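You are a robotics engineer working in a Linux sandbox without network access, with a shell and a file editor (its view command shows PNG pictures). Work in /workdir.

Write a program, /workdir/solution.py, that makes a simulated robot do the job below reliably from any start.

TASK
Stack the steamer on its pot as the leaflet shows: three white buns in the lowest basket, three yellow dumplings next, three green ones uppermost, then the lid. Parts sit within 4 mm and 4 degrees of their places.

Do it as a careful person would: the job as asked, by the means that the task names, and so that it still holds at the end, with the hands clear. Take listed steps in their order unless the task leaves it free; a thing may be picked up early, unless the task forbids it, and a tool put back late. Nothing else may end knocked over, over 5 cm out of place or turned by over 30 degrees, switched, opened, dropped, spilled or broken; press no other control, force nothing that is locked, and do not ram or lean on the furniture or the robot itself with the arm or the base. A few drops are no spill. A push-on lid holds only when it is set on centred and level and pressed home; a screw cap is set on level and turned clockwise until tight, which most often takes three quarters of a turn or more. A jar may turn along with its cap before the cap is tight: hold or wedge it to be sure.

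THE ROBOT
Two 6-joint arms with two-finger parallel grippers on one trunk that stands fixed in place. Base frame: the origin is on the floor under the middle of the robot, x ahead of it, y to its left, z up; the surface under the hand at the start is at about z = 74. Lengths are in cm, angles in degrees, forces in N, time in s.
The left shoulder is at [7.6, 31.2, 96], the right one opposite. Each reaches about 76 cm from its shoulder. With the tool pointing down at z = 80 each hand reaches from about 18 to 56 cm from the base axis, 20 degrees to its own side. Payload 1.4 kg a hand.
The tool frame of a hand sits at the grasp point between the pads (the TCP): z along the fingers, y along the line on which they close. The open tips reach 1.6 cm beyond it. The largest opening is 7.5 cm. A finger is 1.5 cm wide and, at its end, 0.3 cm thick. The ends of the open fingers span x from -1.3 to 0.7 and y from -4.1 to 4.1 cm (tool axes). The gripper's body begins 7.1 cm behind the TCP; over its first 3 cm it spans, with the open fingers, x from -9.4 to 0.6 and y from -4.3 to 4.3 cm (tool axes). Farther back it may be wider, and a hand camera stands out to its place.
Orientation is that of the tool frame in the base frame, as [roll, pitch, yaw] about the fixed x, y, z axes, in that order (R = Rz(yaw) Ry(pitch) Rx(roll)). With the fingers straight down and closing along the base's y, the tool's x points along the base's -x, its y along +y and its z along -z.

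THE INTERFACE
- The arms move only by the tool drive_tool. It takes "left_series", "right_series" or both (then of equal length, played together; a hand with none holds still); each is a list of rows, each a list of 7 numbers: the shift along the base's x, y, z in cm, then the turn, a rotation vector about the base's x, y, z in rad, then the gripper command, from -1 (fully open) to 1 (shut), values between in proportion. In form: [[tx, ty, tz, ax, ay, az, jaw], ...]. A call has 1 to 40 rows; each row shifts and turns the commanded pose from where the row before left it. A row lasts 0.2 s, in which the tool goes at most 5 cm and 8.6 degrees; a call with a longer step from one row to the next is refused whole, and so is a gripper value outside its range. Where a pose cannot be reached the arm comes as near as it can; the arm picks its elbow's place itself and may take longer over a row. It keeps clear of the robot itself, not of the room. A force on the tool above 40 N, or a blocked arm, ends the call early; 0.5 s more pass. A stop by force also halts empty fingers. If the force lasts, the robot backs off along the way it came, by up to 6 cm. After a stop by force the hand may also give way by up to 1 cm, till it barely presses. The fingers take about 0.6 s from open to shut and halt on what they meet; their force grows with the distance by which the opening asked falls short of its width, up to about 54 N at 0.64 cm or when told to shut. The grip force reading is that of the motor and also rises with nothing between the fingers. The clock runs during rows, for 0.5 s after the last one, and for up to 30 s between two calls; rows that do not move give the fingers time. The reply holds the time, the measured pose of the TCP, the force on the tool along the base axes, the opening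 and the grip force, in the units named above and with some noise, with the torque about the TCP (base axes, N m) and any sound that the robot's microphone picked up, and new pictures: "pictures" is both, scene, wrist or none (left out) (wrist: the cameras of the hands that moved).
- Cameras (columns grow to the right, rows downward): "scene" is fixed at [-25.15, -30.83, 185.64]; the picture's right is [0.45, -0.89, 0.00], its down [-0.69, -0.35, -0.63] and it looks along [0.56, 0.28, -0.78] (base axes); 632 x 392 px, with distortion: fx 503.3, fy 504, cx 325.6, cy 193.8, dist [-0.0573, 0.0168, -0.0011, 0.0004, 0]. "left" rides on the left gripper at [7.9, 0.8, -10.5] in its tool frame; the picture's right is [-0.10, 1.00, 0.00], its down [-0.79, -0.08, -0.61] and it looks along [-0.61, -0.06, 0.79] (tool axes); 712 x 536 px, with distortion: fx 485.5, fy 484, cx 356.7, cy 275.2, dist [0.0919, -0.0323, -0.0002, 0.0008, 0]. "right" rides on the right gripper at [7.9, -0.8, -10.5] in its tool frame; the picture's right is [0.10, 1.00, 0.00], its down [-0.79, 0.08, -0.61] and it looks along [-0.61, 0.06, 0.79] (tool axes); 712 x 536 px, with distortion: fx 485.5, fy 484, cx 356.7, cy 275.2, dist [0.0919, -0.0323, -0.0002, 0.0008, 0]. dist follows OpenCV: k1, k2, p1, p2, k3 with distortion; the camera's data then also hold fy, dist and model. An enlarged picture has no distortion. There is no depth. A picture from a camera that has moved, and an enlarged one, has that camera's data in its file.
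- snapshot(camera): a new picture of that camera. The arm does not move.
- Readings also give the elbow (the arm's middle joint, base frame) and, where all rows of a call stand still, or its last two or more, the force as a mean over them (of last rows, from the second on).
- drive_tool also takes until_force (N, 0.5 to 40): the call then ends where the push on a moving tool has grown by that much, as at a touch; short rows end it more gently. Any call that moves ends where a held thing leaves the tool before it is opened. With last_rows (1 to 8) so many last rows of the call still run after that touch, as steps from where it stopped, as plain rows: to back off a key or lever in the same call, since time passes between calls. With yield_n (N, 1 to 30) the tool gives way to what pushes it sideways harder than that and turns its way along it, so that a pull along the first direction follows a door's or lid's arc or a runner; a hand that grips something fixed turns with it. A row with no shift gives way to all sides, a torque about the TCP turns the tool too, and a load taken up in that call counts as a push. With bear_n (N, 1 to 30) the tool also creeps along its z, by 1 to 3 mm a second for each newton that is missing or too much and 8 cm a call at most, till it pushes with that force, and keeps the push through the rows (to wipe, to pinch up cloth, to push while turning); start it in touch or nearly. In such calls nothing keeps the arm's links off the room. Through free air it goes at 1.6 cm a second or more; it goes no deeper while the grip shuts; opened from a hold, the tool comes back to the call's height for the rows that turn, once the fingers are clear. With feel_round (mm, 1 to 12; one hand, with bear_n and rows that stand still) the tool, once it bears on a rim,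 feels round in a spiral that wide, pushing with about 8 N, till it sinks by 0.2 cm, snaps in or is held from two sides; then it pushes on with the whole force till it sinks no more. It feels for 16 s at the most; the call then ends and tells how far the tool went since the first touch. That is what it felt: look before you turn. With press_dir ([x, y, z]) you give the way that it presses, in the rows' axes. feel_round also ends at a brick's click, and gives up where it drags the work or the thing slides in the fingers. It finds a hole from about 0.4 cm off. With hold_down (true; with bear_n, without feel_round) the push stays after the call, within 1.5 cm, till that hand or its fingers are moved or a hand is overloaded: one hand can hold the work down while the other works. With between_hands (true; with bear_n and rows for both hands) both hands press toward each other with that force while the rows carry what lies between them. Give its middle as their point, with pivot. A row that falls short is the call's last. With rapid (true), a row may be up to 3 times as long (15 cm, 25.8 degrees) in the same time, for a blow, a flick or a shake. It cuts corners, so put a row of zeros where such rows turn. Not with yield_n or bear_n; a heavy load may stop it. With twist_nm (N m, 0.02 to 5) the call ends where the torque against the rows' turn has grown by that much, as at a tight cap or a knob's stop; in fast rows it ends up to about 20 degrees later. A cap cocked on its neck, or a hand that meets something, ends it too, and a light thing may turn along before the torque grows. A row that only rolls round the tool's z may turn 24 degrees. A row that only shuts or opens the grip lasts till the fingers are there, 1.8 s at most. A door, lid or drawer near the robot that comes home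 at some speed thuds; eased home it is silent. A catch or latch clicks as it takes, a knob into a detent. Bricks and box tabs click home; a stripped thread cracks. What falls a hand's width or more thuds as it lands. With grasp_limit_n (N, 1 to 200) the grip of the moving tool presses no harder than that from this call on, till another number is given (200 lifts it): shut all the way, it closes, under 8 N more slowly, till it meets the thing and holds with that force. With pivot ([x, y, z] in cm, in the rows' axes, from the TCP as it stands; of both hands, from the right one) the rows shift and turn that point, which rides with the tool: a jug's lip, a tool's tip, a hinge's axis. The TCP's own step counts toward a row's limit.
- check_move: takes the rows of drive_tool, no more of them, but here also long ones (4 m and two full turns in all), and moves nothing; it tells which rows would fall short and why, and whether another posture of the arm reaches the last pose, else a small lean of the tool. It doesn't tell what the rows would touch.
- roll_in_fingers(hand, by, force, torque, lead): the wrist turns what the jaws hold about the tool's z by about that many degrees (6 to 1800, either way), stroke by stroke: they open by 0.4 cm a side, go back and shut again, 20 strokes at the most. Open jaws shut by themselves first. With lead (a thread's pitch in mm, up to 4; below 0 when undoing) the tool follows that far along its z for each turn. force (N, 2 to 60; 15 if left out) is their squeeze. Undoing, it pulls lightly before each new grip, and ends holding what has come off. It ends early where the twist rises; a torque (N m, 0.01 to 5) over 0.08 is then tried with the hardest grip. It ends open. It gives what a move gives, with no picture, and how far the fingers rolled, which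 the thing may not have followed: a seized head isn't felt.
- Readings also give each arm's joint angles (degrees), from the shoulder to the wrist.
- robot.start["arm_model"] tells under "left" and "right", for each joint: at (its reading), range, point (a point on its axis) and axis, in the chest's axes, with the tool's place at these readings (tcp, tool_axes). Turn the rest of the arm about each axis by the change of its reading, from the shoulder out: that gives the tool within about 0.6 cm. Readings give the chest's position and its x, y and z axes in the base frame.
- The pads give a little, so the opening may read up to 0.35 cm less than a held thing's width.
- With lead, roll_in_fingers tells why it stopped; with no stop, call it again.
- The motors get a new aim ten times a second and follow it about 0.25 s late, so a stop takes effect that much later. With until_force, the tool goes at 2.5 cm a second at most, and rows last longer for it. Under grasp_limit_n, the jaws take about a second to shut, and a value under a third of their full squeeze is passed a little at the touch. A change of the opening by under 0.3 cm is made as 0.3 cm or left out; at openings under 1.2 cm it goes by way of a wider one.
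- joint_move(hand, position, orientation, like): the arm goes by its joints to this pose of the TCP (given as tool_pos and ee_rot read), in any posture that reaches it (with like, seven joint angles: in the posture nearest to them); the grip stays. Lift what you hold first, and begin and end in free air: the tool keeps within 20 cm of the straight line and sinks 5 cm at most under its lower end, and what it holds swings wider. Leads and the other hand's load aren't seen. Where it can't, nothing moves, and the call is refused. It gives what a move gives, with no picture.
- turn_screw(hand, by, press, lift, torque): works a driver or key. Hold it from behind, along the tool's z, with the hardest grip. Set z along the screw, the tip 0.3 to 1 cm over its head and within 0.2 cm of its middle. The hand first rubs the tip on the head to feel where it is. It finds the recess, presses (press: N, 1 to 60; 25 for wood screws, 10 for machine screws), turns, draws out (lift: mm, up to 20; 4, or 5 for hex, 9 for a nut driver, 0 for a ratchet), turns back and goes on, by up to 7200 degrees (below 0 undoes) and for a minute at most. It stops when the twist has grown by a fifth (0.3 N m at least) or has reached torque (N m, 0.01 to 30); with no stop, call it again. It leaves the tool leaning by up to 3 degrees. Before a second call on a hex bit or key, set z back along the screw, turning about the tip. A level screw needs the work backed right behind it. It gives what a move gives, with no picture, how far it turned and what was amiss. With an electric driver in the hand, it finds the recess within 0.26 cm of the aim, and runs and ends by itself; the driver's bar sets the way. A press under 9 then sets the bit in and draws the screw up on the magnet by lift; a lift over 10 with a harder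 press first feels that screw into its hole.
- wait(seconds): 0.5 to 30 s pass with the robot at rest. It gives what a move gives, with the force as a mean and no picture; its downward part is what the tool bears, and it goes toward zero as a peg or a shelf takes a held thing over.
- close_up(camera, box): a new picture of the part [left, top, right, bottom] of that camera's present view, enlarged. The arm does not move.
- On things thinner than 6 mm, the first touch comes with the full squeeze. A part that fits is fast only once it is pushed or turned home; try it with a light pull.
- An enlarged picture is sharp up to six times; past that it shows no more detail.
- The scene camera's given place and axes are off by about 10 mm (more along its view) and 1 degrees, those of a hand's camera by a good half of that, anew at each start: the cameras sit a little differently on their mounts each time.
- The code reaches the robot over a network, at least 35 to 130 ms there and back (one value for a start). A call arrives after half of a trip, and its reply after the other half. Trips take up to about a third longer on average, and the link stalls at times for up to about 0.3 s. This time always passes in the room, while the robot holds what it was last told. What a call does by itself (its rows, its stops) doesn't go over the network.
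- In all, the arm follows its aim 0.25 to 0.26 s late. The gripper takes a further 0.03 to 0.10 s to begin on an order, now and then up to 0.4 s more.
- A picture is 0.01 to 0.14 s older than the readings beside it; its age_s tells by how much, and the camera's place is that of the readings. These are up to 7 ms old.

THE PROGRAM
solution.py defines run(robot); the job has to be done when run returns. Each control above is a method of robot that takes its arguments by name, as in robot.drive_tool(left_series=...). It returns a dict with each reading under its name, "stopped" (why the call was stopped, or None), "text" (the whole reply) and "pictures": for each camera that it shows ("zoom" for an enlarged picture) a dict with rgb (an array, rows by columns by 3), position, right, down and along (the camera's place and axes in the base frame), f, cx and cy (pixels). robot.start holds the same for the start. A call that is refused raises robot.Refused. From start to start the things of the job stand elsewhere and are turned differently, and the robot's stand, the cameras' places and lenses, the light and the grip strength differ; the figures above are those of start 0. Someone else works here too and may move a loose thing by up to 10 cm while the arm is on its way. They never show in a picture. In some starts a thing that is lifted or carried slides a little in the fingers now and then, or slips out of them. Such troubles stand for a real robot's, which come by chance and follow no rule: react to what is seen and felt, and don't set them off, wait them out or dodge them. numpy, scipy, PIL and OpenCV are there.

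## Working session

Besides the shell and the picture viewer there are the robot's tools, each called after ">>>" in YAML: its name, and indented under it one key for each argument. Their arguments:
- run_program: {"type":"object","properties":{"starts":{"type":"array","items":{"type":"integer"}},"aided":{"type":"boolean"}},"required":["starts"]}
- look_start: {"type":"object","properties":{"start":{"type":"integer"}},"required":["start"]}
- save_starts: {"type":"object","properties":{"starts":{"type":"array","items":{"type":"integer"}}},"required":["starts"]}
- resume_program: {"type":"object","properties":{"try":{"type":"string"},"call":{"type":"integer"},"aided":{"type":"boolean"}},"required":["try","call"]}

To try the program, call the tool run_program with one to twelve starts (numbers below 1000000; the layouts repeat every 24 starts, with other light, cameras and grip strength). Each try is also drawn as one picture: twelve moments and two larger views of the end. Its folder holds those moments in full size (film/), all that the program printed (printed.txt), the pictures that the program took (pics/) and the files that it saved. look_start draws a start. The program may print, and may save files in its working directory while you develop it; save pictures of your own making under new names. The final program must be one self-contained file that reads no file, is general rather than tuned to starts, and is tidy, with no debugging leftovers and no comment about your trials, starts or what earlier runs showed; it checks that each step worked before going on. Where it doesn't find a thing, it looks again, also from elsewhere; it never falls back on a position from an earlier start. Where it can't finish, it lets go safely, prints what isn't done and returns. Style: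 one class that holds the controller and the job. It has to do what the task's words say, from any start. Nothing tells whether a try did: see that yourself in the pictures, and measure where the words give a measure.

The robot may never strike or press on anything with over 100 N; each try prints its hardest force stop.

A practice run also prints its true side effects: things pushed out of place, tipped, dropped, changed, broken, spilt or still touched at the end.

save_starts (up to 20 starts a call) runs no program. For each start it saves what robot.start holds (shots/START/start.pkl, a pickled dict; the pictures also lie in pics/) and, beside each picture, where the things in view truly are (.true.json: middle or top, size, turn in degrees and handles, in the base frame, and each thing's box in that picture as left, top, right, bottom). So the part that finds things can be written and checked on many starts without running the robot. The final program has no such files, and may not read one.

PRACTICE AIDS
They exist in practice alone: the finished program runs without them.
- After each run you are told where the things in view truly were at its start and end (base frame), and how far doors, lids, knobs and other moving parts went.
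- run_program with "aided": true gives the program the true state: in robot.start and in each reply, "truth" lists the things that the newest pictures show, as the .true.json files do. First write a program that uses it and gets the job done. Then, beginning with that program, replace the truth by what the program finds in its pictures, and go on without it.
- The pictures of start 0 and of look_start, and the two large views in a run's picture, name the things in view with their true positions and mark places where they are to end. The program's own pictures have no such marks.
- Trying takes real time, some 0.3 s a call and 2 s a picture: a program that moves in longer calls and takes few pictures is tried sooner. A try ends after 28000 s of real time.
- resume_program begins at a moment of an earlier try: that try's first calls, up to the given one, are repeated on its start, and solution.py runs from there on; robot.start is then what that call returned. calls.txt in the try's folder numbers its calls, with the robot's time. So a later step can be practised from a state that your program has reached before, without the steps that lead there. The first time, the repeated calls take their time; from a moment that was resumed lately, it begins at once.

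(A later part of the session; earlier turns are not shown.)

View /workdir/dev/t.png

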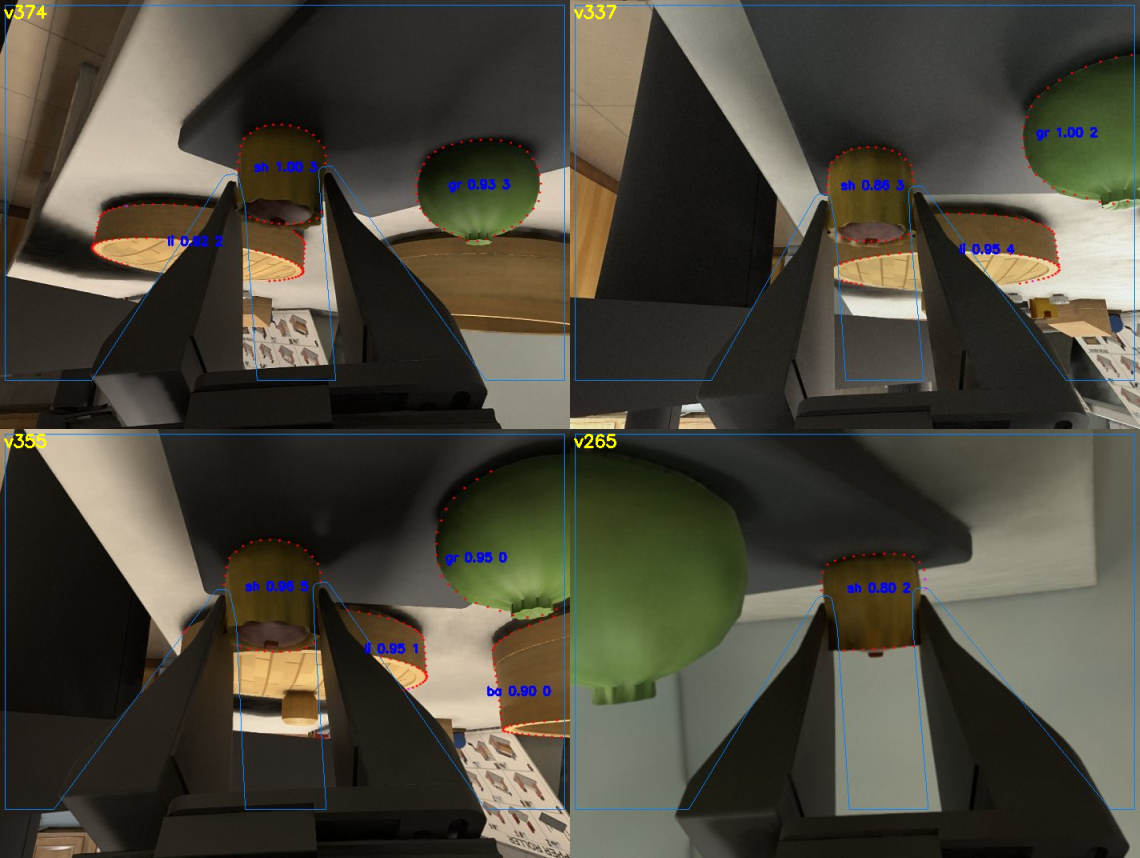

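```bash
cd /workdir/dev; cat tile.py; ls -la t.png* /workdir/t.png* /tmp/t.png* 2>/dev/null
```

```text
import sys, cv2, numpy as np
def tile(ims, cols, scale=1.0):
    ims=[cv2.resize(i,None,fx=scale,fy=scale,interpolation=cv2.INTER_AREA) if scale!=1 else i for i in ims]
    H=max(i.shape[0] for i in ims);W=max(i.shape[1] for i in ims)
    ims=[cv2.copyMakeBorder(i,0,H-i.shape[0],0,W-i.shape[1],0) for i in ims]
    while len(ims)%cols: ims.append(ims[0]*0)
    return np.vstack([np.hstack(ims[k:k+cols]) for k in range(0,len(ims),cols)])
if __name__=='__main__':
    out=sys.argv[1]; cols=int(sys.argv[2]); sc=float(sys.argv[3])
    ims=[]
    for f in sys.argv[4:]:
        i=cv2.imread(f); cv2.putText(i,f.split('/')[-1][:-4],(5,22),0,0.7,(0,255,255),2); ims.append(i)
    cv2.imwrite(out,tile(ims,cols,sc))
-rw-r--r-- 1 agent agent 2345711 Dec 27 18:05 /tmp/t.png
-rw-r--r-- 1 agent agent 1115645 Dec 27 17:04 t.png
```

```bash
cd /workdir; wc -l src/*.py; cat mk.sh; cat src/a_head.py
```

```text
   436 src/a_head.py
   361 src/b_est.py
   135 src/c_find.py
   239 src/d_plan.py
   170 src/e_move.py
   424 src/f_job.py
   114 src/z_dev.py
  1879 total
#!/bin/bash
# usage: mk.sh [experiment file]
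cd /workdir; cat src/[a-y]_*.py src/z_dev.py $1 > solution.py; python -c "import ast;ast.parse(open('solution.py').read())"
"""Stack the dumpling steamer on its pot as the leaflet shows.

Both hand cameras look at the table. One Kalman filter matches the outlines of the
parts to the pictures and so learns where the parts are and how each arm truly
differs from its readings. Every part is then picked, measured in the hand, set
down and checked, in the order of the leaflet. Lengths are in cm, angles in degrees.
"""
from contextlib import suppress

import cv2
import numpy as np
from numpy.linalg import inv, norm
from scipy.spatial.distance import cdist
from scipy.spatial.transform import Rotation


class Record:
    """A bundle of named values."""

    def __init__(self, **values):
        self.__dict__.update(values)


class Setback(Exception):
    """A step did not work out as planned."""


# ---------------------------------------------------------------- the robot
HANDS = ("left", "right")
OTHER = {"left": "right", "right": "left"}
SIDE = {"left": 1, "right": -1}
UP = np.array([0.0, 0.0, 1.0])
AXES = np.eye(3)[[2, 1, 1, 1, 0, 2]]
UPPER_ARM, FOREARM, ELBOW_SET = 26.4, np.hypot(6, 24.5), np.arctan2(6, 24.5)
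STRETCH = 51.0                                   # shoulder to wrist, just short of straight
JOINT_LOW = np.array([-100, -80, 15, -83, -82, -113])
JOINT_HIGH = np.array([100, 112, 165, 83, 82, 113])
FRICTION = np.array([0.33, 0.2, 0.5, 0.65, 0.58, 0.77])  # how far an unloaded joint trails its aim
DRAG = np.array([0, 0.14, 0.09, 0.35, 1.2, 0])           # and how much farther for each N m on it
DROOP = np.array([0, 0.04, 0.02, 0.1, 0.7, 0])           # how far it gives to each N m of the arm's weight
GIVE = np.array([0.7, 0.7, 0.7, 5.7, 5.7, 5.7])          # and to each N m of a load
DRIFT = np.array([0.03, 0.03, 0.03, 0.05, 0.05, 0.05])   # how far the commanded pose may stray from its record
SHOULDER_LIFT = np.eye(6)[1]
BACKLASH = np.array([0.18, 0.075, 0.02, 0.02, 0.07, 0.05])
LEAD_IN = 1.2 * np.eye(6)[0]                     # a last swing that takes up the backlash of the first joint
LINK_MASSES = ((1, (0, 0, 13), 1.2), (2, (-5, 0, 12), 1.0), (3, (0, 0, 5), 0.45),
               (4, (0, 0, 1), 0.4), (5, (0, 0, 7), 0.7))
FULL_OPENING = 7.5
TRUNK_FRONT, TRUNK_TOP = 15.0, 94.0
ARM_MARGIN = 2.0                                 # extra room between the two arms
VIEW_LEAD = 22.0                                 # from the fingers' line to the clear part of the picture
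FINGERTIP = (0.55, 0.13, 1.6)                    # x, y beyond the pad, z

# What the filter learns about an arm, six numbers each: usual value and spread.
ARM_ERRORS = {
    "zero": (np.zeros(6), [2, 2, 2, 2.5, 2.5, 2.5]),
    "stand": (np.zeros(6), [1, 1, 1, 1, 1, 1]),
    "mount": (np.zeros(6), [0.5, 0.5, 0.5, 0.7, 0.7, 0.7]),
    "play": (BACKLASH, [0.02, 0.03, 0.03, 0.03, 0.04, 0.04]),
    "sag": ([0, 0.04, 0.03, 0.35, 0.8, 0.5], [0.01, 0.04, 0.04, 0.25, 0.4, 0.3]),
    "wobble": (np.zeros(6), [0.06, 0.06, 0.06, 0.1, 0.1, 0.1]),
    "illusion": (np.zeros(6), [0.1, 0.1, 0.1, 2, 2, 2]),   # how far off a dumpling seems between the fingers
}

# ---------------------------------------------------------------- the parts
TABLE, BOARD_TOP = 74.0, 75.2
FOOT, FLOOR = 0.8, 1.2                           # a basket's foot and slats, above its bottom
WALL = 7.55                                      # radius of the middle of a basket's wall
RING = 3.65                                      # radius on which the dumplings sit
LAYERS = ("bun", "shumai", "green")

# rings: (radius, height, half that shows it); hull: (radius, height) of a convex body;
# solids: (inner radius, outer radius, bottom, top); spots: (radius, height) showing the tint.
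SHAPES = {
    "pot": Record(
        radius=8.3, height=6.0, tint="plain", spots=[(7.8, 6.0)],
        rings=[(8.27, 6.0, "far"), (8.3, 6.0, "near"), (7.35, 5.82, "far face"), (7.42, 5.96, "near face")],
        sides=[], solids=[(7.3, 8.3, 0, 6.0), (0, 7.4, 0, 0.3)]),
    "basket": Record(
        radius=7.9, height=5.8, tint="yellow", spots=[(7.55, 5.8)],
        rings=[(8.0, 5.8, "far"), (7.97, 5.78, "near"), (7.28, 5.67, "far face"), (7.31, 5.74, "near face"),
               (7.97, 0.77, "near")],
        sides=[(7.95, 1.2, 5.5)], solids=[(7.2, 7.9, FOOT, 5.8), (0, 7.0, 0, FLOOR)]),
    "lid": Record(
        radius=7.9, height=5.9, tint="yellow", spots=[(5.0, 3.6)],
        rings=[(8.0, 2.93, "far"), (7.98, 2.98, "near"), (7.98, 0.79, "near")],
        sides=[(7.97, 1.1, 2.8)], solids=[(0, 7.9, FOOT, 3.1), (0, 5.0, 0, 3.8), (0, 3.0, 0, 4.1), (0, 1.2, 0, 5.9)]),
    "bun": Record(
        radius=2.3, height=3.4, tint="white", spots=[(1.0, 2.6)],
        hull=[(1.5, 0), (2.0, .3), (2.22, .8), (2.29, 1.35), (2.2, 1.95), (1.76, 2.55), (1.05, 2.97), (.48, 3.4)], sides=[],
        solids=[(0, 2.3, 0, 1.9), (0, 1.8, 0, 2.6), (0, 0.9, 0, 3.4)]),
    "shumai": Record(
        radius=1.85, height=3.2, tint="pink", spots=[(0.8, 3.0)],
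        hull=[(1.55, 0), (1.77, .3), (1.8, 1.0), (1.78, 2.9)], sides=[],
        solids=[(0, 1.85, 0, 3.2)]),
    "green": Record(
        radius=2.0, height=3.2, tint="green", spots=[(0.9, 2.4)],
        hull=[(1.3, 0), (1.75, .28), (1.95, .75), (2.0, 1.27), (1.92, 1.85), (1.54, 2.4), (.92, 2.8), (.42, 3.2)], sides=[],
        solids=[(0, 2.0, 0, 1.8), (0, 1.6, 0, 2.45), (0, 0.8, 0, 3.2)]),
}
HANDLE = np.array([(8.5, 2.2), (9.6, 2.05), (10.3, 1.3), (10.3, -1.3), (9.6, -2.05), (8.5, -2.2)])
HANDLE_HEIGHT, HANDLE_WIRE = 4.75, 0.33
BOARD_SIZE = np.array([40.0, 12.0])
LEAFLET_BEHIND, LEAFLET_LEAN, LEAFLET_TOP = 13.5, 0.45, 101.0
WORK_AREA = ((16, 94), (-32, 54))

# How a part is held: at which height and where on the fingers, how wide they may read on it and when
# just clear of it, and how hard they grip; its mass (kg).
HOLDS = {
    "basket": Record(height=4.9, pinch=(0, 0, 0), widths=(0.33, 1.05), loose=1.55, force=35, mass=0.09),
    "lid": Record(height=5.25, pinch=(0, 0, 1.0), widths=(1.6, 2.65), loose=3.2, force=25, mass=0.08),
    "bun": Record(height=1.35, pinch=(0.3, 0, 0.9), widths=(2.8, 4.7), loose=5.1, force=2, mass=0.03),
    "shumai": Record(height=2.1, pinch=(0.3, 0, 0.85), widths=(2.0, 3.8), loose=4.15, force=4, mass=0.02),
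    "green": Record(height=1.27, pinch=(0.3, 0, 0.9), widths=(2.3, 4.1), loose=4.5, force=2, mass=0.02),
}
DROPS = (0, 0.4, 0.8)                            # heights over the slats at which a dumpling may be let go
LIFT = 3.5                                       # how far above its grip a hand is clear of a part
PARTS = {"basket": 3, "lid": 1, "pot": 1, "green": 3, "shumai": 3, "bun": 3}

# Tolerances of a trim: shifts along and turns about x, y, z.
ROUGH = (0.25, 0.25, 0.6, 2.5, 2.5, 2.5)
GRASPING = (0.15, 0.15, 0.18, 2.5, 2.5, 2.5)
AIMING = (0.08, 0.08, 0.2, 3, 3, 3)
SETTING = (0.12, 0.12, 0.27, 5, 5, 5)
SEATING = (0.09, 0.09, 0.2, 1.3, 1.3, 1.3)

# How far a placed part may be off: sideways, in height, in tilt and in the turn of its slats.
SOFT_LIMITS, LIMITS, TASK_LIMITS = (0.31, 0.4, 10, 1), (0.24, 0.25, 2.5, 2), (0.4, 0.4, 4, 4)

# Tool poses well above the table: place, heading, tilt.
PARKED = {"left": ((27, 44, 98), 0, 10), "right": ((28, -30, 98), 0, 10)}
SURVEY = {
    "left": (((44, 20, 98), -35, 12), ((50, 30, 94), -70, 15), ((58, 34, 97), 5, 32), ((60, 20, 96), -10, 35),
             ((52, 8, 98), -35, 25), ((36, 8, 95), -75, 12)),
    "right": (((40, 2, 96), 45, 18), ((52, -4, 98), 45, 32), ((42, -14, 97), 0, 14), ((27, -10, 96), 50, 2),
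              ((30, 2, 96), 20, 14), ((44, 2, 94), 80, 25)),
}
SEARCH_PLACES = ((50, 16), (36, 0), (60, 30), (74, 34), (76, 16), (62, 2), (48, -14), (28, -10), (36, -24))

OUTLINE_ERROR = np.array([0.03, 0.03, 0.03, 0.2, 0.2, 0.2])
SOFT_OUTLINE_ERROR = np.array([0.05, 0.05, 0.05, 3, 3, 3])

# Spreads of a thing's pose: shifts along x, y, z and tilts about x, y.
STANDING = (1.0, 1.0, 0.02, 0.1, 0.1)            # newly found on a flat top
NUDGED = (0.5, 0.5, 0.05, 0.5, 0.5)              # touched where it stands
SHIFTED = (0.25, 0.25, 0.05, 0.5, 0.5)           # touched in the stack
CARRIED = (0.08, 0.04, 0.08, 0.8, 0.8)           # after a move in the fingers
SLID = (0.7, 0.7, 0.7, 6, 6)                     # after a slide in the fingers, or askew in the stack


# ---------------------------------------------------------------- geometry
def frame(shift=(0, 0, 0), turn=(0, 0, 0)):
    """Transforms from shifts and rotation vectors. Like all helpers here, it takes stacks."""
    shift, turn = np.broadcast_arrays(np.asarray(shift, float), np.asarray(turn, float))
    pose = np.zeros(shift.shape[:-1] + (4, 4))
    rotation = Rotation.from_rotvec(np.radians(turn).reshape(-1, 3)).as_matrix()
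    pose[..., :3, :3] = rotation.reshape(shift.shape[:-1] + (3, 3))
    pose[..., :3, 3] = shift
    pose[..., 3, 3] = 1
    return pose


def nudge(six):
    return frame(six[..., :3], six[..., 3:])


def spin(axis, angle):
    return frame(turn=np.asarray(angle, float)[..., None] * np.eye(3)[axis])


def apply(pose, points):
    return np.asarray(points) @ np.swapaxes(pose[..., :3, :3], -1, -2) + pose[..., None, :3, 3]


def step(start, end):
    """The shift and the rotation vector, in outer axes, from one pose to another."""
    rotation = end[..., :3, :3] @ np.swapaxes(start[..., :3, :3], -1, -2)
    turn = Rotation.from_matrix(rotation.reshape(-1, 3, 3)).as_rotvec(degrees=True)
    return np.concatenate([end[..., :3, 3] - start[..., :3, 3], turn.reshape(rotation.shape[:-1])], -1)


def unit(vectors):
    return vectors / np.maximum(norm(vectors, axis=-1, keepdims=True), 1e-9)


def level(angle):
    angle = np.radians(angle)
    return np.stack([np.cos(angle), np.sin(angle), 0 * angle], -1)


def bearing(vector):
    return np.degrees(np.arctan2(vector[..., 1], vector[..., 0]))


def wrap(angle, period=360):
    return (angle + period / 2) % period - period / 2


def grid(*axes):
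    return [a.ravel() for a in np.meshgrid(*axes, indexing="ij")]


def tool_pose(place, heading, tilt):
    """Fingers down, then raised by tilt toward heading; the camera hangs below and behind."""
    return frame(place) @ spin(2, heading) @ spin(1, 180 - np.asarray(tilt, float))


# ---------------------------------------------------------------- the arm as it reads
def shoulder(hand):
    return np.array([6.0, 30.0 * SIDE[hand], 96.0])


def links(hand, joints):
    """The frames of the six joints and of the tool."""
    origins = (shoulder(hand), (2, 0, 0), (0, 0, UPPER_ARM), (-6, 0, 24.5), (0, 0, 7.41), (0, 0, 0))
    frames = [np.eye(4)]
    for i, origin in enumerate(origins):
        frames.append(frames[-1] @ frame(origin, joints[..., i, None] * AXES[i]))
    return frames[1:] + [frames[-1] @ frame((4.4, 0, 16.62))]


def forward(hand, joints):
    return links(hand, joints)[-1]


def inverse(hand, pose):
    """Joint angles for a tool pose, and the room left to the arm's limits (below 0: out of reach)."""
    x_axis, z_axis = pose[..., :3, 0], pose[..., :3, 2]
    wrist = pose[..., :3, 3] - 4.4 * x_axis - 16.62 * z_axis - shoulder(hand)
    swing = bearing(wrist)
    ahead, across = level(swing), level(swing + 90)
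    pitch = np.arctan2((z_axis * ahead).sum(-1), z_axis[..., 2]) % (2 * np.pi)
    out = norm(wrist[..., :2], axis=-1) - 2 - 7.41 * np.sin(pitch)
    up = wrist[..., 2] - 7.41 * np.cos(pitch)
    span = np.hypot(out, up)
    bend = np.arccos(np.clip((span ** 2 - UPPER_ARM ** 2 - FOREARM ** 2) / (2 * UPPER_ARM * FOREARM), -1, 1))
    lean = np.arctan2(out, up) - np.arctan2(FOREARM * np.sin(bend), UPPER_ARM + FOREARM * np.cos(bend))
    unrolled = ahead * np.cos(pitch)[..., None] - np.sin(pitch)[..., None] * UP
    roll = np.arctan2((np.cross(unrolled, x_axis) * z_axis).sum(-1), (unrolled * x_axis).sum(-1))
    yaw = -np.arcsin(np.clip((z_axis * across).sum(-1), -1, 1))
    elbow = bend + ELBOW_SET
    joints = np.degrees(np.stack([np.radians(swing), lean, elbow, pitch - lean - elbow, yaw, roll], -1))
    room = np.minimum(joints - JOINT_LOW, JOINT_HIGH - joints).min(-1) / 5
    return joints, np.minimum(room, STRETCH - span)


def weight_torques(hand, joints, masses=LINK_MASSES):
    frames = links(hand, joints)
    torques = np.zeros(joints.shape)
    for link, centre, mass in masses:
        centre = apply(frames[link], [centre])[..., 0, :]
        for j in range(min(link + 1, 6)):
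            moment = np.cross(centre - frames[j][..., :3, 3], (0, 0, -0.0981 * mass))
            torques[..., j] += (moment * (frames[j][..., :3, :3] @ AXES[j])).sum(-1)
    return torques


def above(hand, pose, height, tip=0):
    """Tool poses raised by a height and tipped up on the way, as a stretched arm has to lift them."""
    place = pose[..., :3, 3]
    sideways = level(bearing(place - shoulder(hand)) - 90)
    return frame(place + height * UP, np.asarray(0.9 * height + tip)[..., None] * sideways) @ frame(-place) @ pose


def finger(side, opening):
    """Points on the edges of one wedge-shaped finger, in the tool frame."""
    low, high = np.arange(1.6, -7.1, -0.43), np.array([1.6, 1, 0.3, -0.5, -1.4, -2.4, -3.9, -5, -7])
    z = np.r_[low, high]
    x = np.r_[0.65 + 0 * low, np.interp(-high, [-1.6, 0.3, 2.4, 3.9, 5, 7], [-0.7, -2.3, -4.4, -6.2, -8.6, -9.4])]
    thickness = np.interp(-z, [-1.6, -0.8, 1.1, 2.5, 7], [0.3, 0.45, 0.52, 1.05, 2.4])
    return np.vstack([np.c_[x, side * (opening / 2 + t), z] for t in (0 * z, thickness)])


# ---------------------------------------------------------------- pictures
def project(view, points):
    """Pixels of points given in the camera's frame."""
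    depth = np.maximum(points[..., 2], 1.0)
    x, y = points[..., 0] / depth, points[..., 1] / depth
    k1, k2, p1, p2 = view.distortion[:4]
    r2 = np.minimum(x * x + y * y, 1.5)
    gain = 1 + r2 * (k1 + k2 * r2)
    return np.stack([x * gain + 2 * p1 * x * y + p2 * (r2 + 2 * x * x),
                     y * gain + 2 * p2 * x * y + p1 * (r2 + 2 * y * y)], -1) * view.focal + view.centre


def lookup(image, pixels, *layer):
    """Values of an image (or of layers of a stack of images) at the nearest pixels."""
    rows, columns = image.shape[-2:]
    return image[(*layer, np.clip(pixels[..., 1] + 0.5, 0, rows - 1).astype(int),
                  np.clip(pixels[..., 0] + 0.5, 0, columns - 1).astype(int))]


def edge_maps(soft):
    """For eight directions, how surely an edge runs near each pixel (fine and coarse), and the grain."""
    gx, gy = (cv2.Sobel(soft, cv2.CV_32F, *order, scale=0.125) for order in ((1, 0), (0, 1)))
    xx, xy, yy = (cv2.blur((a * b).sum(2), (3, 3)) for a, b in ((gx, gx), (gx, gy), (gy, gy)))
    grain = max(0.12, 2.5 * float(np.sqrt(np.percentile(xx + yy, 30))))
    fine, coarse = [], []
    for c, s, _ in level(np.arange(8) * 22.5).tolist():
        across = c * c * xx + 2 * c * s * xy + s * s * yy
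        strength = np.sqrt(np.maximum(across - 4 * (xx + yy - across), 0))
        sure = (255 * strength / (strength + grain)).astype(np.uint8)
        fine.append(cv2.blur(sure, (3, 3)))
        coarse.append(cv2.blur(cv2.dilate(sure, np.ones((7, 7))), (5, 5)))
    return np.array(fine), np.array(coarse), grain


def tint_maps(rgb):
    """Which pixels have which colour, with the greys of the picture taken as neutral."""
    log = np.log(cv2.GaussianBlur(rgb.astype(np.float32), (0, 0), 1.2) + 6)
    red, blue, light = log[..., 0] - log[..., 1], log[..., 2] - log[..., 1], log.mean(2)
    grey = (light > np.percentile(light, 50)) & (abs(red) < 0.25) & (abs(blue) < 0.3)
    white = light.max()
    if grey.any():
        red, blue, white = red - np.median(red[grey]), blue - np.median(blue[grey]), np.median(light[grey])
    plain = (abs(red) < 0.15) & (blue > -0.2)
    return {"green": (red < -0.14) & (blue < -0.25), "pink": (red > 0.14) & (blue > -0.22),
            "yellow": (red > -0.02) & (blue < -0.16), "plain": plain,
            "white": plain & (light > white - 0.6)}


def outline(kind, eye):
    """Points and tangents of the edges that a part shows to an eye, all in the part's frame."""
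    shape = SHAPES[kind]
    points, tangents = [], []
    if kind in LAYERS:
        sight = eye - (0, 0, shape.height / 2)
        first = unit(np.cross(sight, (1e-3, 0, 1)))
        circle = level(np.arange(0, 361, 2.0))
        normals = circle[:, :1] * first + circle[:, 1:2] * np.cross(unit(sight), first)
        normals = unit(normals + sight * 0.85 * shape.radius / (sight @ sight))
        radii, heights = np.array(shape.hull).T
        outermost = (np.outer(norm(normals[:, :2], axis=1), radii) + np.outer(normals[:, 2], heights)).argmax(1)
        edge = np.c_[unit(normals[:, :2]) * radii[outermost, None], heights[outermost]]
        lengths = np.r_[0, np.cumsum(norm(np.cross(np.diff(edge, axis=0), unit(sight)), axis=1))]
        edge = np.stack([np.interp(np.arange(40) / 40 * lengths[-1], lengths, column) for column in edge.T], 1)
        points.append(edge)
        tangents.append(unit(np.roll(edge, 1, 0) - np.roll(edge, -1, 0)))
    else:
        outward = level(np.arange(0, 360, np.clip(norm(eye) / 6, 2, 5)))
        for radius, height, half in shape.rings:
            ring = outward * radius + (0, 0, height)
            sight = unit(eye - ring)
            keep = (sight * outward).sum(1) * (1 if "near" in half else -1) > 0.02
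            if "face" in half:
                keep &= sight[:, 2] > 0.25
            points.append(ring[keep])
            tangents.append(np.cross(UP, outward[keep]))
    for radius, bottom, top in shape.sides:
        heights = np.arange(bottom, top, 0.4)
        if norm(eye[:2]) > max(1.1 * radius, 0.5 * eye[2]):
            for side in (-1, 1):
                angle = bearing(eye) + side * np.degrees(np.arccos(radius / norm(eye[:2])))
                points.append(radius * level(angle) + np.outer(heights, UP))
                tangents.append(np.tile(UP, (len(heights), 1)))
    return np.vstack(points), np.vstack(tangents)


def distance(kind, points):
    """How far points lie outside a part (below 0: inside), in the part's frame."""
    radius, height = np.hypot(points[..., 0], points[..., 1]), points[..., 2]
    least = np.inf
    for inner, outer, bottom, top in SHAPES[kind].solids:
        out = np.maximum(radius - outer, inner - radius) if inner else radius - outer
        up = np.maximum(height - top, bottom - height)
        least = np.minimum(least, np.hypot(np.maximum(out, 0), np.maximum(up, 0)) + np.minimum(np.maximum(out, up), 0))
    return least


def surface(kind):
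    """Points on a part's rims, in its frame."""
    circle = level(np.arange(0, 360, 30.0 if kind in LAYERS else 12.0))
    rims = SHAPES[kind].hull[:4] if kind in LAYERS else [(7.0, 0), (7.9, FOOT), SHAPES[kind].rings[0][:2]]
    return np.vstack([radius * circle + (0, 0, height) for radius, height in rims])


def body_grip(kind, heading, tilt, roll):
    """The tool's pose in the frame of a dumpling or the lid that it holds."""
    hold = HOLDS[kind]
    return tool_pose(hold.height * UP, heading, tilt) @ spin(2, roll) @ frame(np.negative(hold.pinch))


def wall_grip(heading, tilt, side):
    """The tool's pose in the frame of a basket whose wall it pinches."""
    height = HOLDS["basket"].height + np.clip(0.02 * (tilt - 45), -0.2, 0.4)
    return tool_pose(WALL * level(heading + 90 * side) + 0.15 * level(heading) + np.outer(height, UP), heading, tilt)


def blocks(kind, points, eye):
    """Which points a part hides from an eye, all in the part's frame."""
    ray = eye - points
    hidden = np.zeros(len(points), bool)
    a, b = (ray[:, :2] ** 2).sum(1) + 1e-9, (ray[:, :2] * points[:, :2]).sum(1)
    for inner, outer, bottom, top in SHAPES[kind].solids:
        radius = (inner + outer) / 2 if inner else outer - 0.15
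        root = np.sqrt(np.maximum(b * b - a * ((points[:, :2] ** 2).sum(1) - radius ** 2), 0))
        enter, leave = (-b - root) / a, (-b + root) / a
        for first, last in ((enter, enter), (leave, leave)) if inner else ((enter, leave),):
            first, last = np.maximum(first, 0), np.minimum(last, 1)
            heights = points[:, 2] + np.array([first, last]) * ray[:, 2]
            hidden |= (root > 0) & (first <= last) & (heights.max(0) > bottom + 0.05) & (heights.min(0) < top - 0.12)
    return hidden


def edge_pixels(view, pose, points, tangents):
    """Pixels of edge points of a part at a pose in the camera's frame, and the normals there."""
    pixels = project(view, apply(pose, points))
    along = unit(project(view, apply(pose, points + 0.05 * tangents)) - pixels)
    return pixels, along[..., ::-1] * (1, -1)


def edge_score(view, maps, poses, points, tangents):
    """For each pose, the summed edge strength under the outline and the number of points in view."""
    normals = edge_pixels(view, poses[len(poses) // 2], points, tangents)[1]
    directions = np.round(bearing(normals) / 22.5).astype(int) % 8
    pixels = project(view, apply(poses, points))
    shown = lookup(view.clear, pixels) > 0
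    return (lookup(maps, pixels, directions) * shown).sum(1) / 255, shown.sum(1)


def trace(view, pixels, normals, reach):
    """How far along each normal the picture's edge lies, and whether there is one."""
    offsets = np.arange(-reach - 1, reach + 1.1, 0.5)
    line = pixels[:, None] + offsets[:, None] * normals[:, None]
    along = normals[:, None, ::-1] * (1, -1)
    colours = sum(cv2.remap(view.soft, (line + k * along).astype(np.float32), None, cv2.INTER_LINEAR)
                  for k in (-2, 0, 2)) / 3
    slope, offsets = norm(colours[:, 2:] - colours[:, :-2], axis=2), offsets[1:-1]
    peaks = (slope[:, 1:-1] >= slope[:, :-2]) & (slope[:, 1:-1] >= slope[:, 2:])
    best = np.argmax(peaks * slope[:, 1:-1] * np.exp(-0.5 * (offsets[1:-1] / reach) ** 2), 1)
    rows = np.arange(len(pixels))
    before, at, after = (slope[rows, best + k] for k in range(3))
    shift = 0.25 * (before - after) / np.minimum(before - 2 * at + after, -1e-6)
    return offsets[best + 1] + np.clip(shift, -0.25, 0.25), peaks[rows, best] & (at > view.grain)
```

```bash
cd /workdir; cat src/e_move.py
```

```text
    # ------------------------------------------------------------ moving
    def take_in(self, reply, hand=None, path=()):
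        """Note a reply's readings. The slack in a joint's gear follows the way that it last went."""
        posture = {}
        for name in HANDS:
            joints, slack = self.read_joints(reply, name), self.posture[name].slack
            stops = [self.posture[name].joints, *(path[:-1] if name == hand else ()), joints]
            for change in np.diff(stops, axis=0):
                slack = np.clip(slack - change / BACKLASH, -1, 1)
            posture[name] = Record(joints=joints, slack=slack, opening=reply[name + "_gripper_width"])
        self.assume(posture)

    def series(self, hand, rows):
        jaw = self.arms[hand].jaw
        return {hand + "_series": [[*row[:3].tolist(), *np.radians(row[3:]).tolist(), jaw] for row in rows]}

    def play(self, hand, rows, path=(), **options):
        """Send rows to a hand. Whatever ends them early is a setback."""
        for first in range(0, len(rows), 40):
            reply = self.robot.drive_tool(**self.series(hand, rows[first:first + 40]), **options)
            self.take_in(reply, hand, path)
            short = reply["stopped"] or "short by" in reply["text"]
            if short: print("SHORT", self.robot.n, reply["stopped"], [l for l in reply["text"].split("\n") if "short by" in l])  # DEV
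            if self.has_lost_load(hand):
                thing, self.arms[hand].load = self.arms[hand].load, None
                self.realign(hand, reply)
                self.lose(thing)
                raise Setback(f"the {thing.kind} slipped out of the {hand} hand")
            if short:
                self.realign(hand, reply)
                raise Setback(f"the {hand} hand was stopped")

    def realign(self, hand, reply):
        """After a call that ended early, give the arm a known aim again, at which it stays where it is."""
        joints = self.posture[hand].joints
        self.arms[hand].aim = joints + self.lag(hand, joints, np.zeros(6))
        pose = forward(hand, self.arms[hand].aim)
        angles = Rotation.from_matrix(pose[:3, :3]).as_euler("xyz", degrees=True)
        with suppress(self.robot.Refused):
            self.take_in(self.robot.joint_move(hand=hand, position=pose[:3, 3].tolist(), orientation=angles.tolist(),
                                               like=list(reply[hand + "_joint angles"])))

    def has_lost_load(self, hand):
        load = self.arms[hand].load
        return bool(load) and self.posture[hand].opening < HOLDS[load.kind].widths[0]

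    def lag(self, hand, joints, way):
        """How far each joint's aim must lie beyond it for it to move that way (0: to stay put)."""
        arm = self.arms[hand]
        own, load = weight_torques(hand, joints), np.zeros(6)
        if arm.load:
            centre = apply(self.own_pose(arm.load), [2 * UP])[0]
            load = weight_torques(hand, joints, [(6, centre, HOLDS[arm.load.kind].mass)])
        friction = FRICTION + DRAG * abs(own + load) + arm.extra_lag[(way > 0).astype(int), np.arange(6)]
        return way * friction - DROOP * own - GIVE * load

    def learn_lag(self, hand, way):
        """Explain where the joints that moved have stopped: by a drift of the commanded pose, else by friction."""
        arm, joints = self.arms[hand], self.posture[hand].joints
        surprise = abs(way) * np.clip(arm.aim - joints - self.lag(hand, joints, way), -3, 3)
        drifts = inv(step(forward(hand, arm.aim), forward(hand, arm.aim + 0.01 * np.eye(6))).T / 0.01) * DRIFT
        felt = drifts * abs(way)[:, None]
        drift = drifts @ felt.T @ np.linalg.solve(felt @ felt.T + 0.3 ** 2 * np.eye(6), surprise)
        arm.aim = arm.aim - drift
        arm.extra_lag[(way > 0).astype(int), np.arange(6)] += 0.25 * np.clip(way * (surprise - drift), -0.6, 0.6)

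    def drive(self, hand, path, pace):
        """Follow joint waypoints at pace (cm a row). Each joint's aim leads it by its lag."""
        arm = self.arms[hand]
        start = joints = self.posture[hand].joints
        aims = [arm.aim]
        for goal in path:
            way = np.sign(goal - joints) * (abs(goal - joints) > 0.03)
            if way.any():
                ahead, needed = aims[-1] - joints, self.lag(hand, goal, way)
                stuck = (abs(goal - joints) < 1) & (way * (ahead - needed) > 0) & (abs(ahead - needed) < 1.5)
                taut = joints + np.where(stuck, ahead, self.lag(hand, joints, 0.85 * way))
                aims += self.subdivide(hand, aims[-1], taut, 4.5, ease=False)
                aims += self.subdivide(hand, taut, goal + np.where(stuck, ahead, needed), pace, ease=True)
                start, joints = joints, goal
        if len(aims) > 1:
            poses = forward(hand, np.array(aims + aims[-1:]))
            arm.aim = aims[-1]
            self.play(hand, step(poses[:-1], poses[1:]), path)
            moved = self.posture[hand].joints - start
            self.learn_lag(hand, np.sign(moved) * (abs(moved) > (0.25 if len(path) == 1 else 1.5)))

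    @staticmethod
    def subdivide(hand, start, end, pace, ease):
        """Aims from start to end, one a row."""
        shares = np.linspace(0, 1, 41)
        poses = forward(hand, start + shares[:, None] * (end - start))
        steps = step(poses[:-1], poses[1:])
        rows = np.r_[0, np.cumsum(np.maximum(norm(steps[:, :3], axis=1), norm(steps[:, 3:], axis=1) / 1.8))] / pace
        times = np.linspace(0, 1, int(rows[-1] * (1.5 if ease else 1)) + 2)[1:]
        if ease:
            times = times ** 2 * (3 - 2 * times)
        return [start + share * (end - start) for share in np.interp(times * rows[-1], rows, shares)]

    def travel(self, hand, joints):
        """Go a long way. If the other arm is in the way and free, it is parked first."""
        try:
            path = self.route(hand, joints)
        except Setback:
            if self.arms[OTHER[hand]].load:
                raise
            self.park(OTHER[hand])
            path = self.route(hand, joints)
        self.drive(hand, path, 2.5 if self.arms[hand].load else 4.0)

    def park(self, hand):
        self.drive(hand, self.route(hand, inverse(hand, tool_pose(*PARKED[hand]))[0]), 4.0)

    def slide(self, hand, *poses):
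        """Go a short way, slowly and straight."""
        self.drive(hand, self.solve(hand, np.array(poses))[0], 0.8)

    def sunk(self, hand, goal, point):
        """The joints at which the shoulder alone has lowered a point of the tool to the height of its goal."""
        joints = self.posture[hand].joints
        for _ in range(2):
            heights = apply(self.tool(hand, joints=joints + np.outer((0, 1), SHOULDER_LIFT)), [point])[:, 0, 2]
            joints = joints + SHOULDER_LIFT * (apply(goal, [point])[0, 2] - heights[0]) / (heights[1] - heights[0])
        return joints

    def settle(self, hand, goal, tolerance, point=(0, 0, 0), tries=6, hovering=False):
        """Trim a point of the tool onto its goal, or, hovering, to where the shoulder will lower it onto it.

        Shoulder and elbow move in jerks, so they are used last.
        """
        for _ in range(tries):
            joints = self.sunk(hand, goal, point) if hovering else self.posture[hand].joints
            poses = self.tool(hand, joints=joints + 0.1 * np.eye(7, 6, -1)) @ frame(point)
            error = step(poses[0], goal @ frame(point)) / tolerance
            if abs(error).max() < 1:
                return True
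            for used in ((1, hovering, 0, 1, 1, 1), (1, 1, 0, 1, 1, 1), (1, 1, 1, 1, 1, 1)):
                slopes = step(poses[0], poses[1:]).T / 0.1 / np.array(tolerance)[:, None] * used
                change = np.linalg.solve(slopes.T @ slopes + 0.05 * np.eye(6), slopes.T @ error)
                if abs(error - slopes @ change).max() < 0.7:
                    break
            change[abs(slopes * change).max(0) < 0.3] = 0
            change *= min(1, 5 / (abs(change).max() + 1e-9))
            if hovering and abs(change[1]) < 0.4:
                change[1] = 0
            change += (change != 0) * BACKLASH * (self.posture[hand].slack + np.sign(change))
            self.drive(hand, [self.posture[hand].joints + change], 0.6)
        return False

    def open(self, hand, opening):
        self.arms[hand].jaw = max(1 - 2 * opening / FULL_OPENING, -1.0)
        self.arms[hand].load = None
        self.play(hand, np.zeros((3, 6)))

    def close(self, hand, kind):
        """Shut the fingers with a limited force, the lightest from close by. Returns the width at which they halt."""
        if HOLDS[kind].force < 3:
            self.open(hand, HOLDS[kind].loose)
        self.arms[hand].jaw = 1.0
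        for _ in range(6):
            before = self.posture[hand].opening
            self.play(hand, np.zeros((1, 6)), grasp_limit_n=HOLDS[kind].force)
            if before - self.posture[hand].opening < 0.04:
                break
        return self.posture[hand].opening

    def look(self, hand):
        self.take_in(self.robot.wait(seconds=0.5))
        return self.study(self.develop(hand, self.robot.snapshot(camera=hand)["pictures"][hand]))
```

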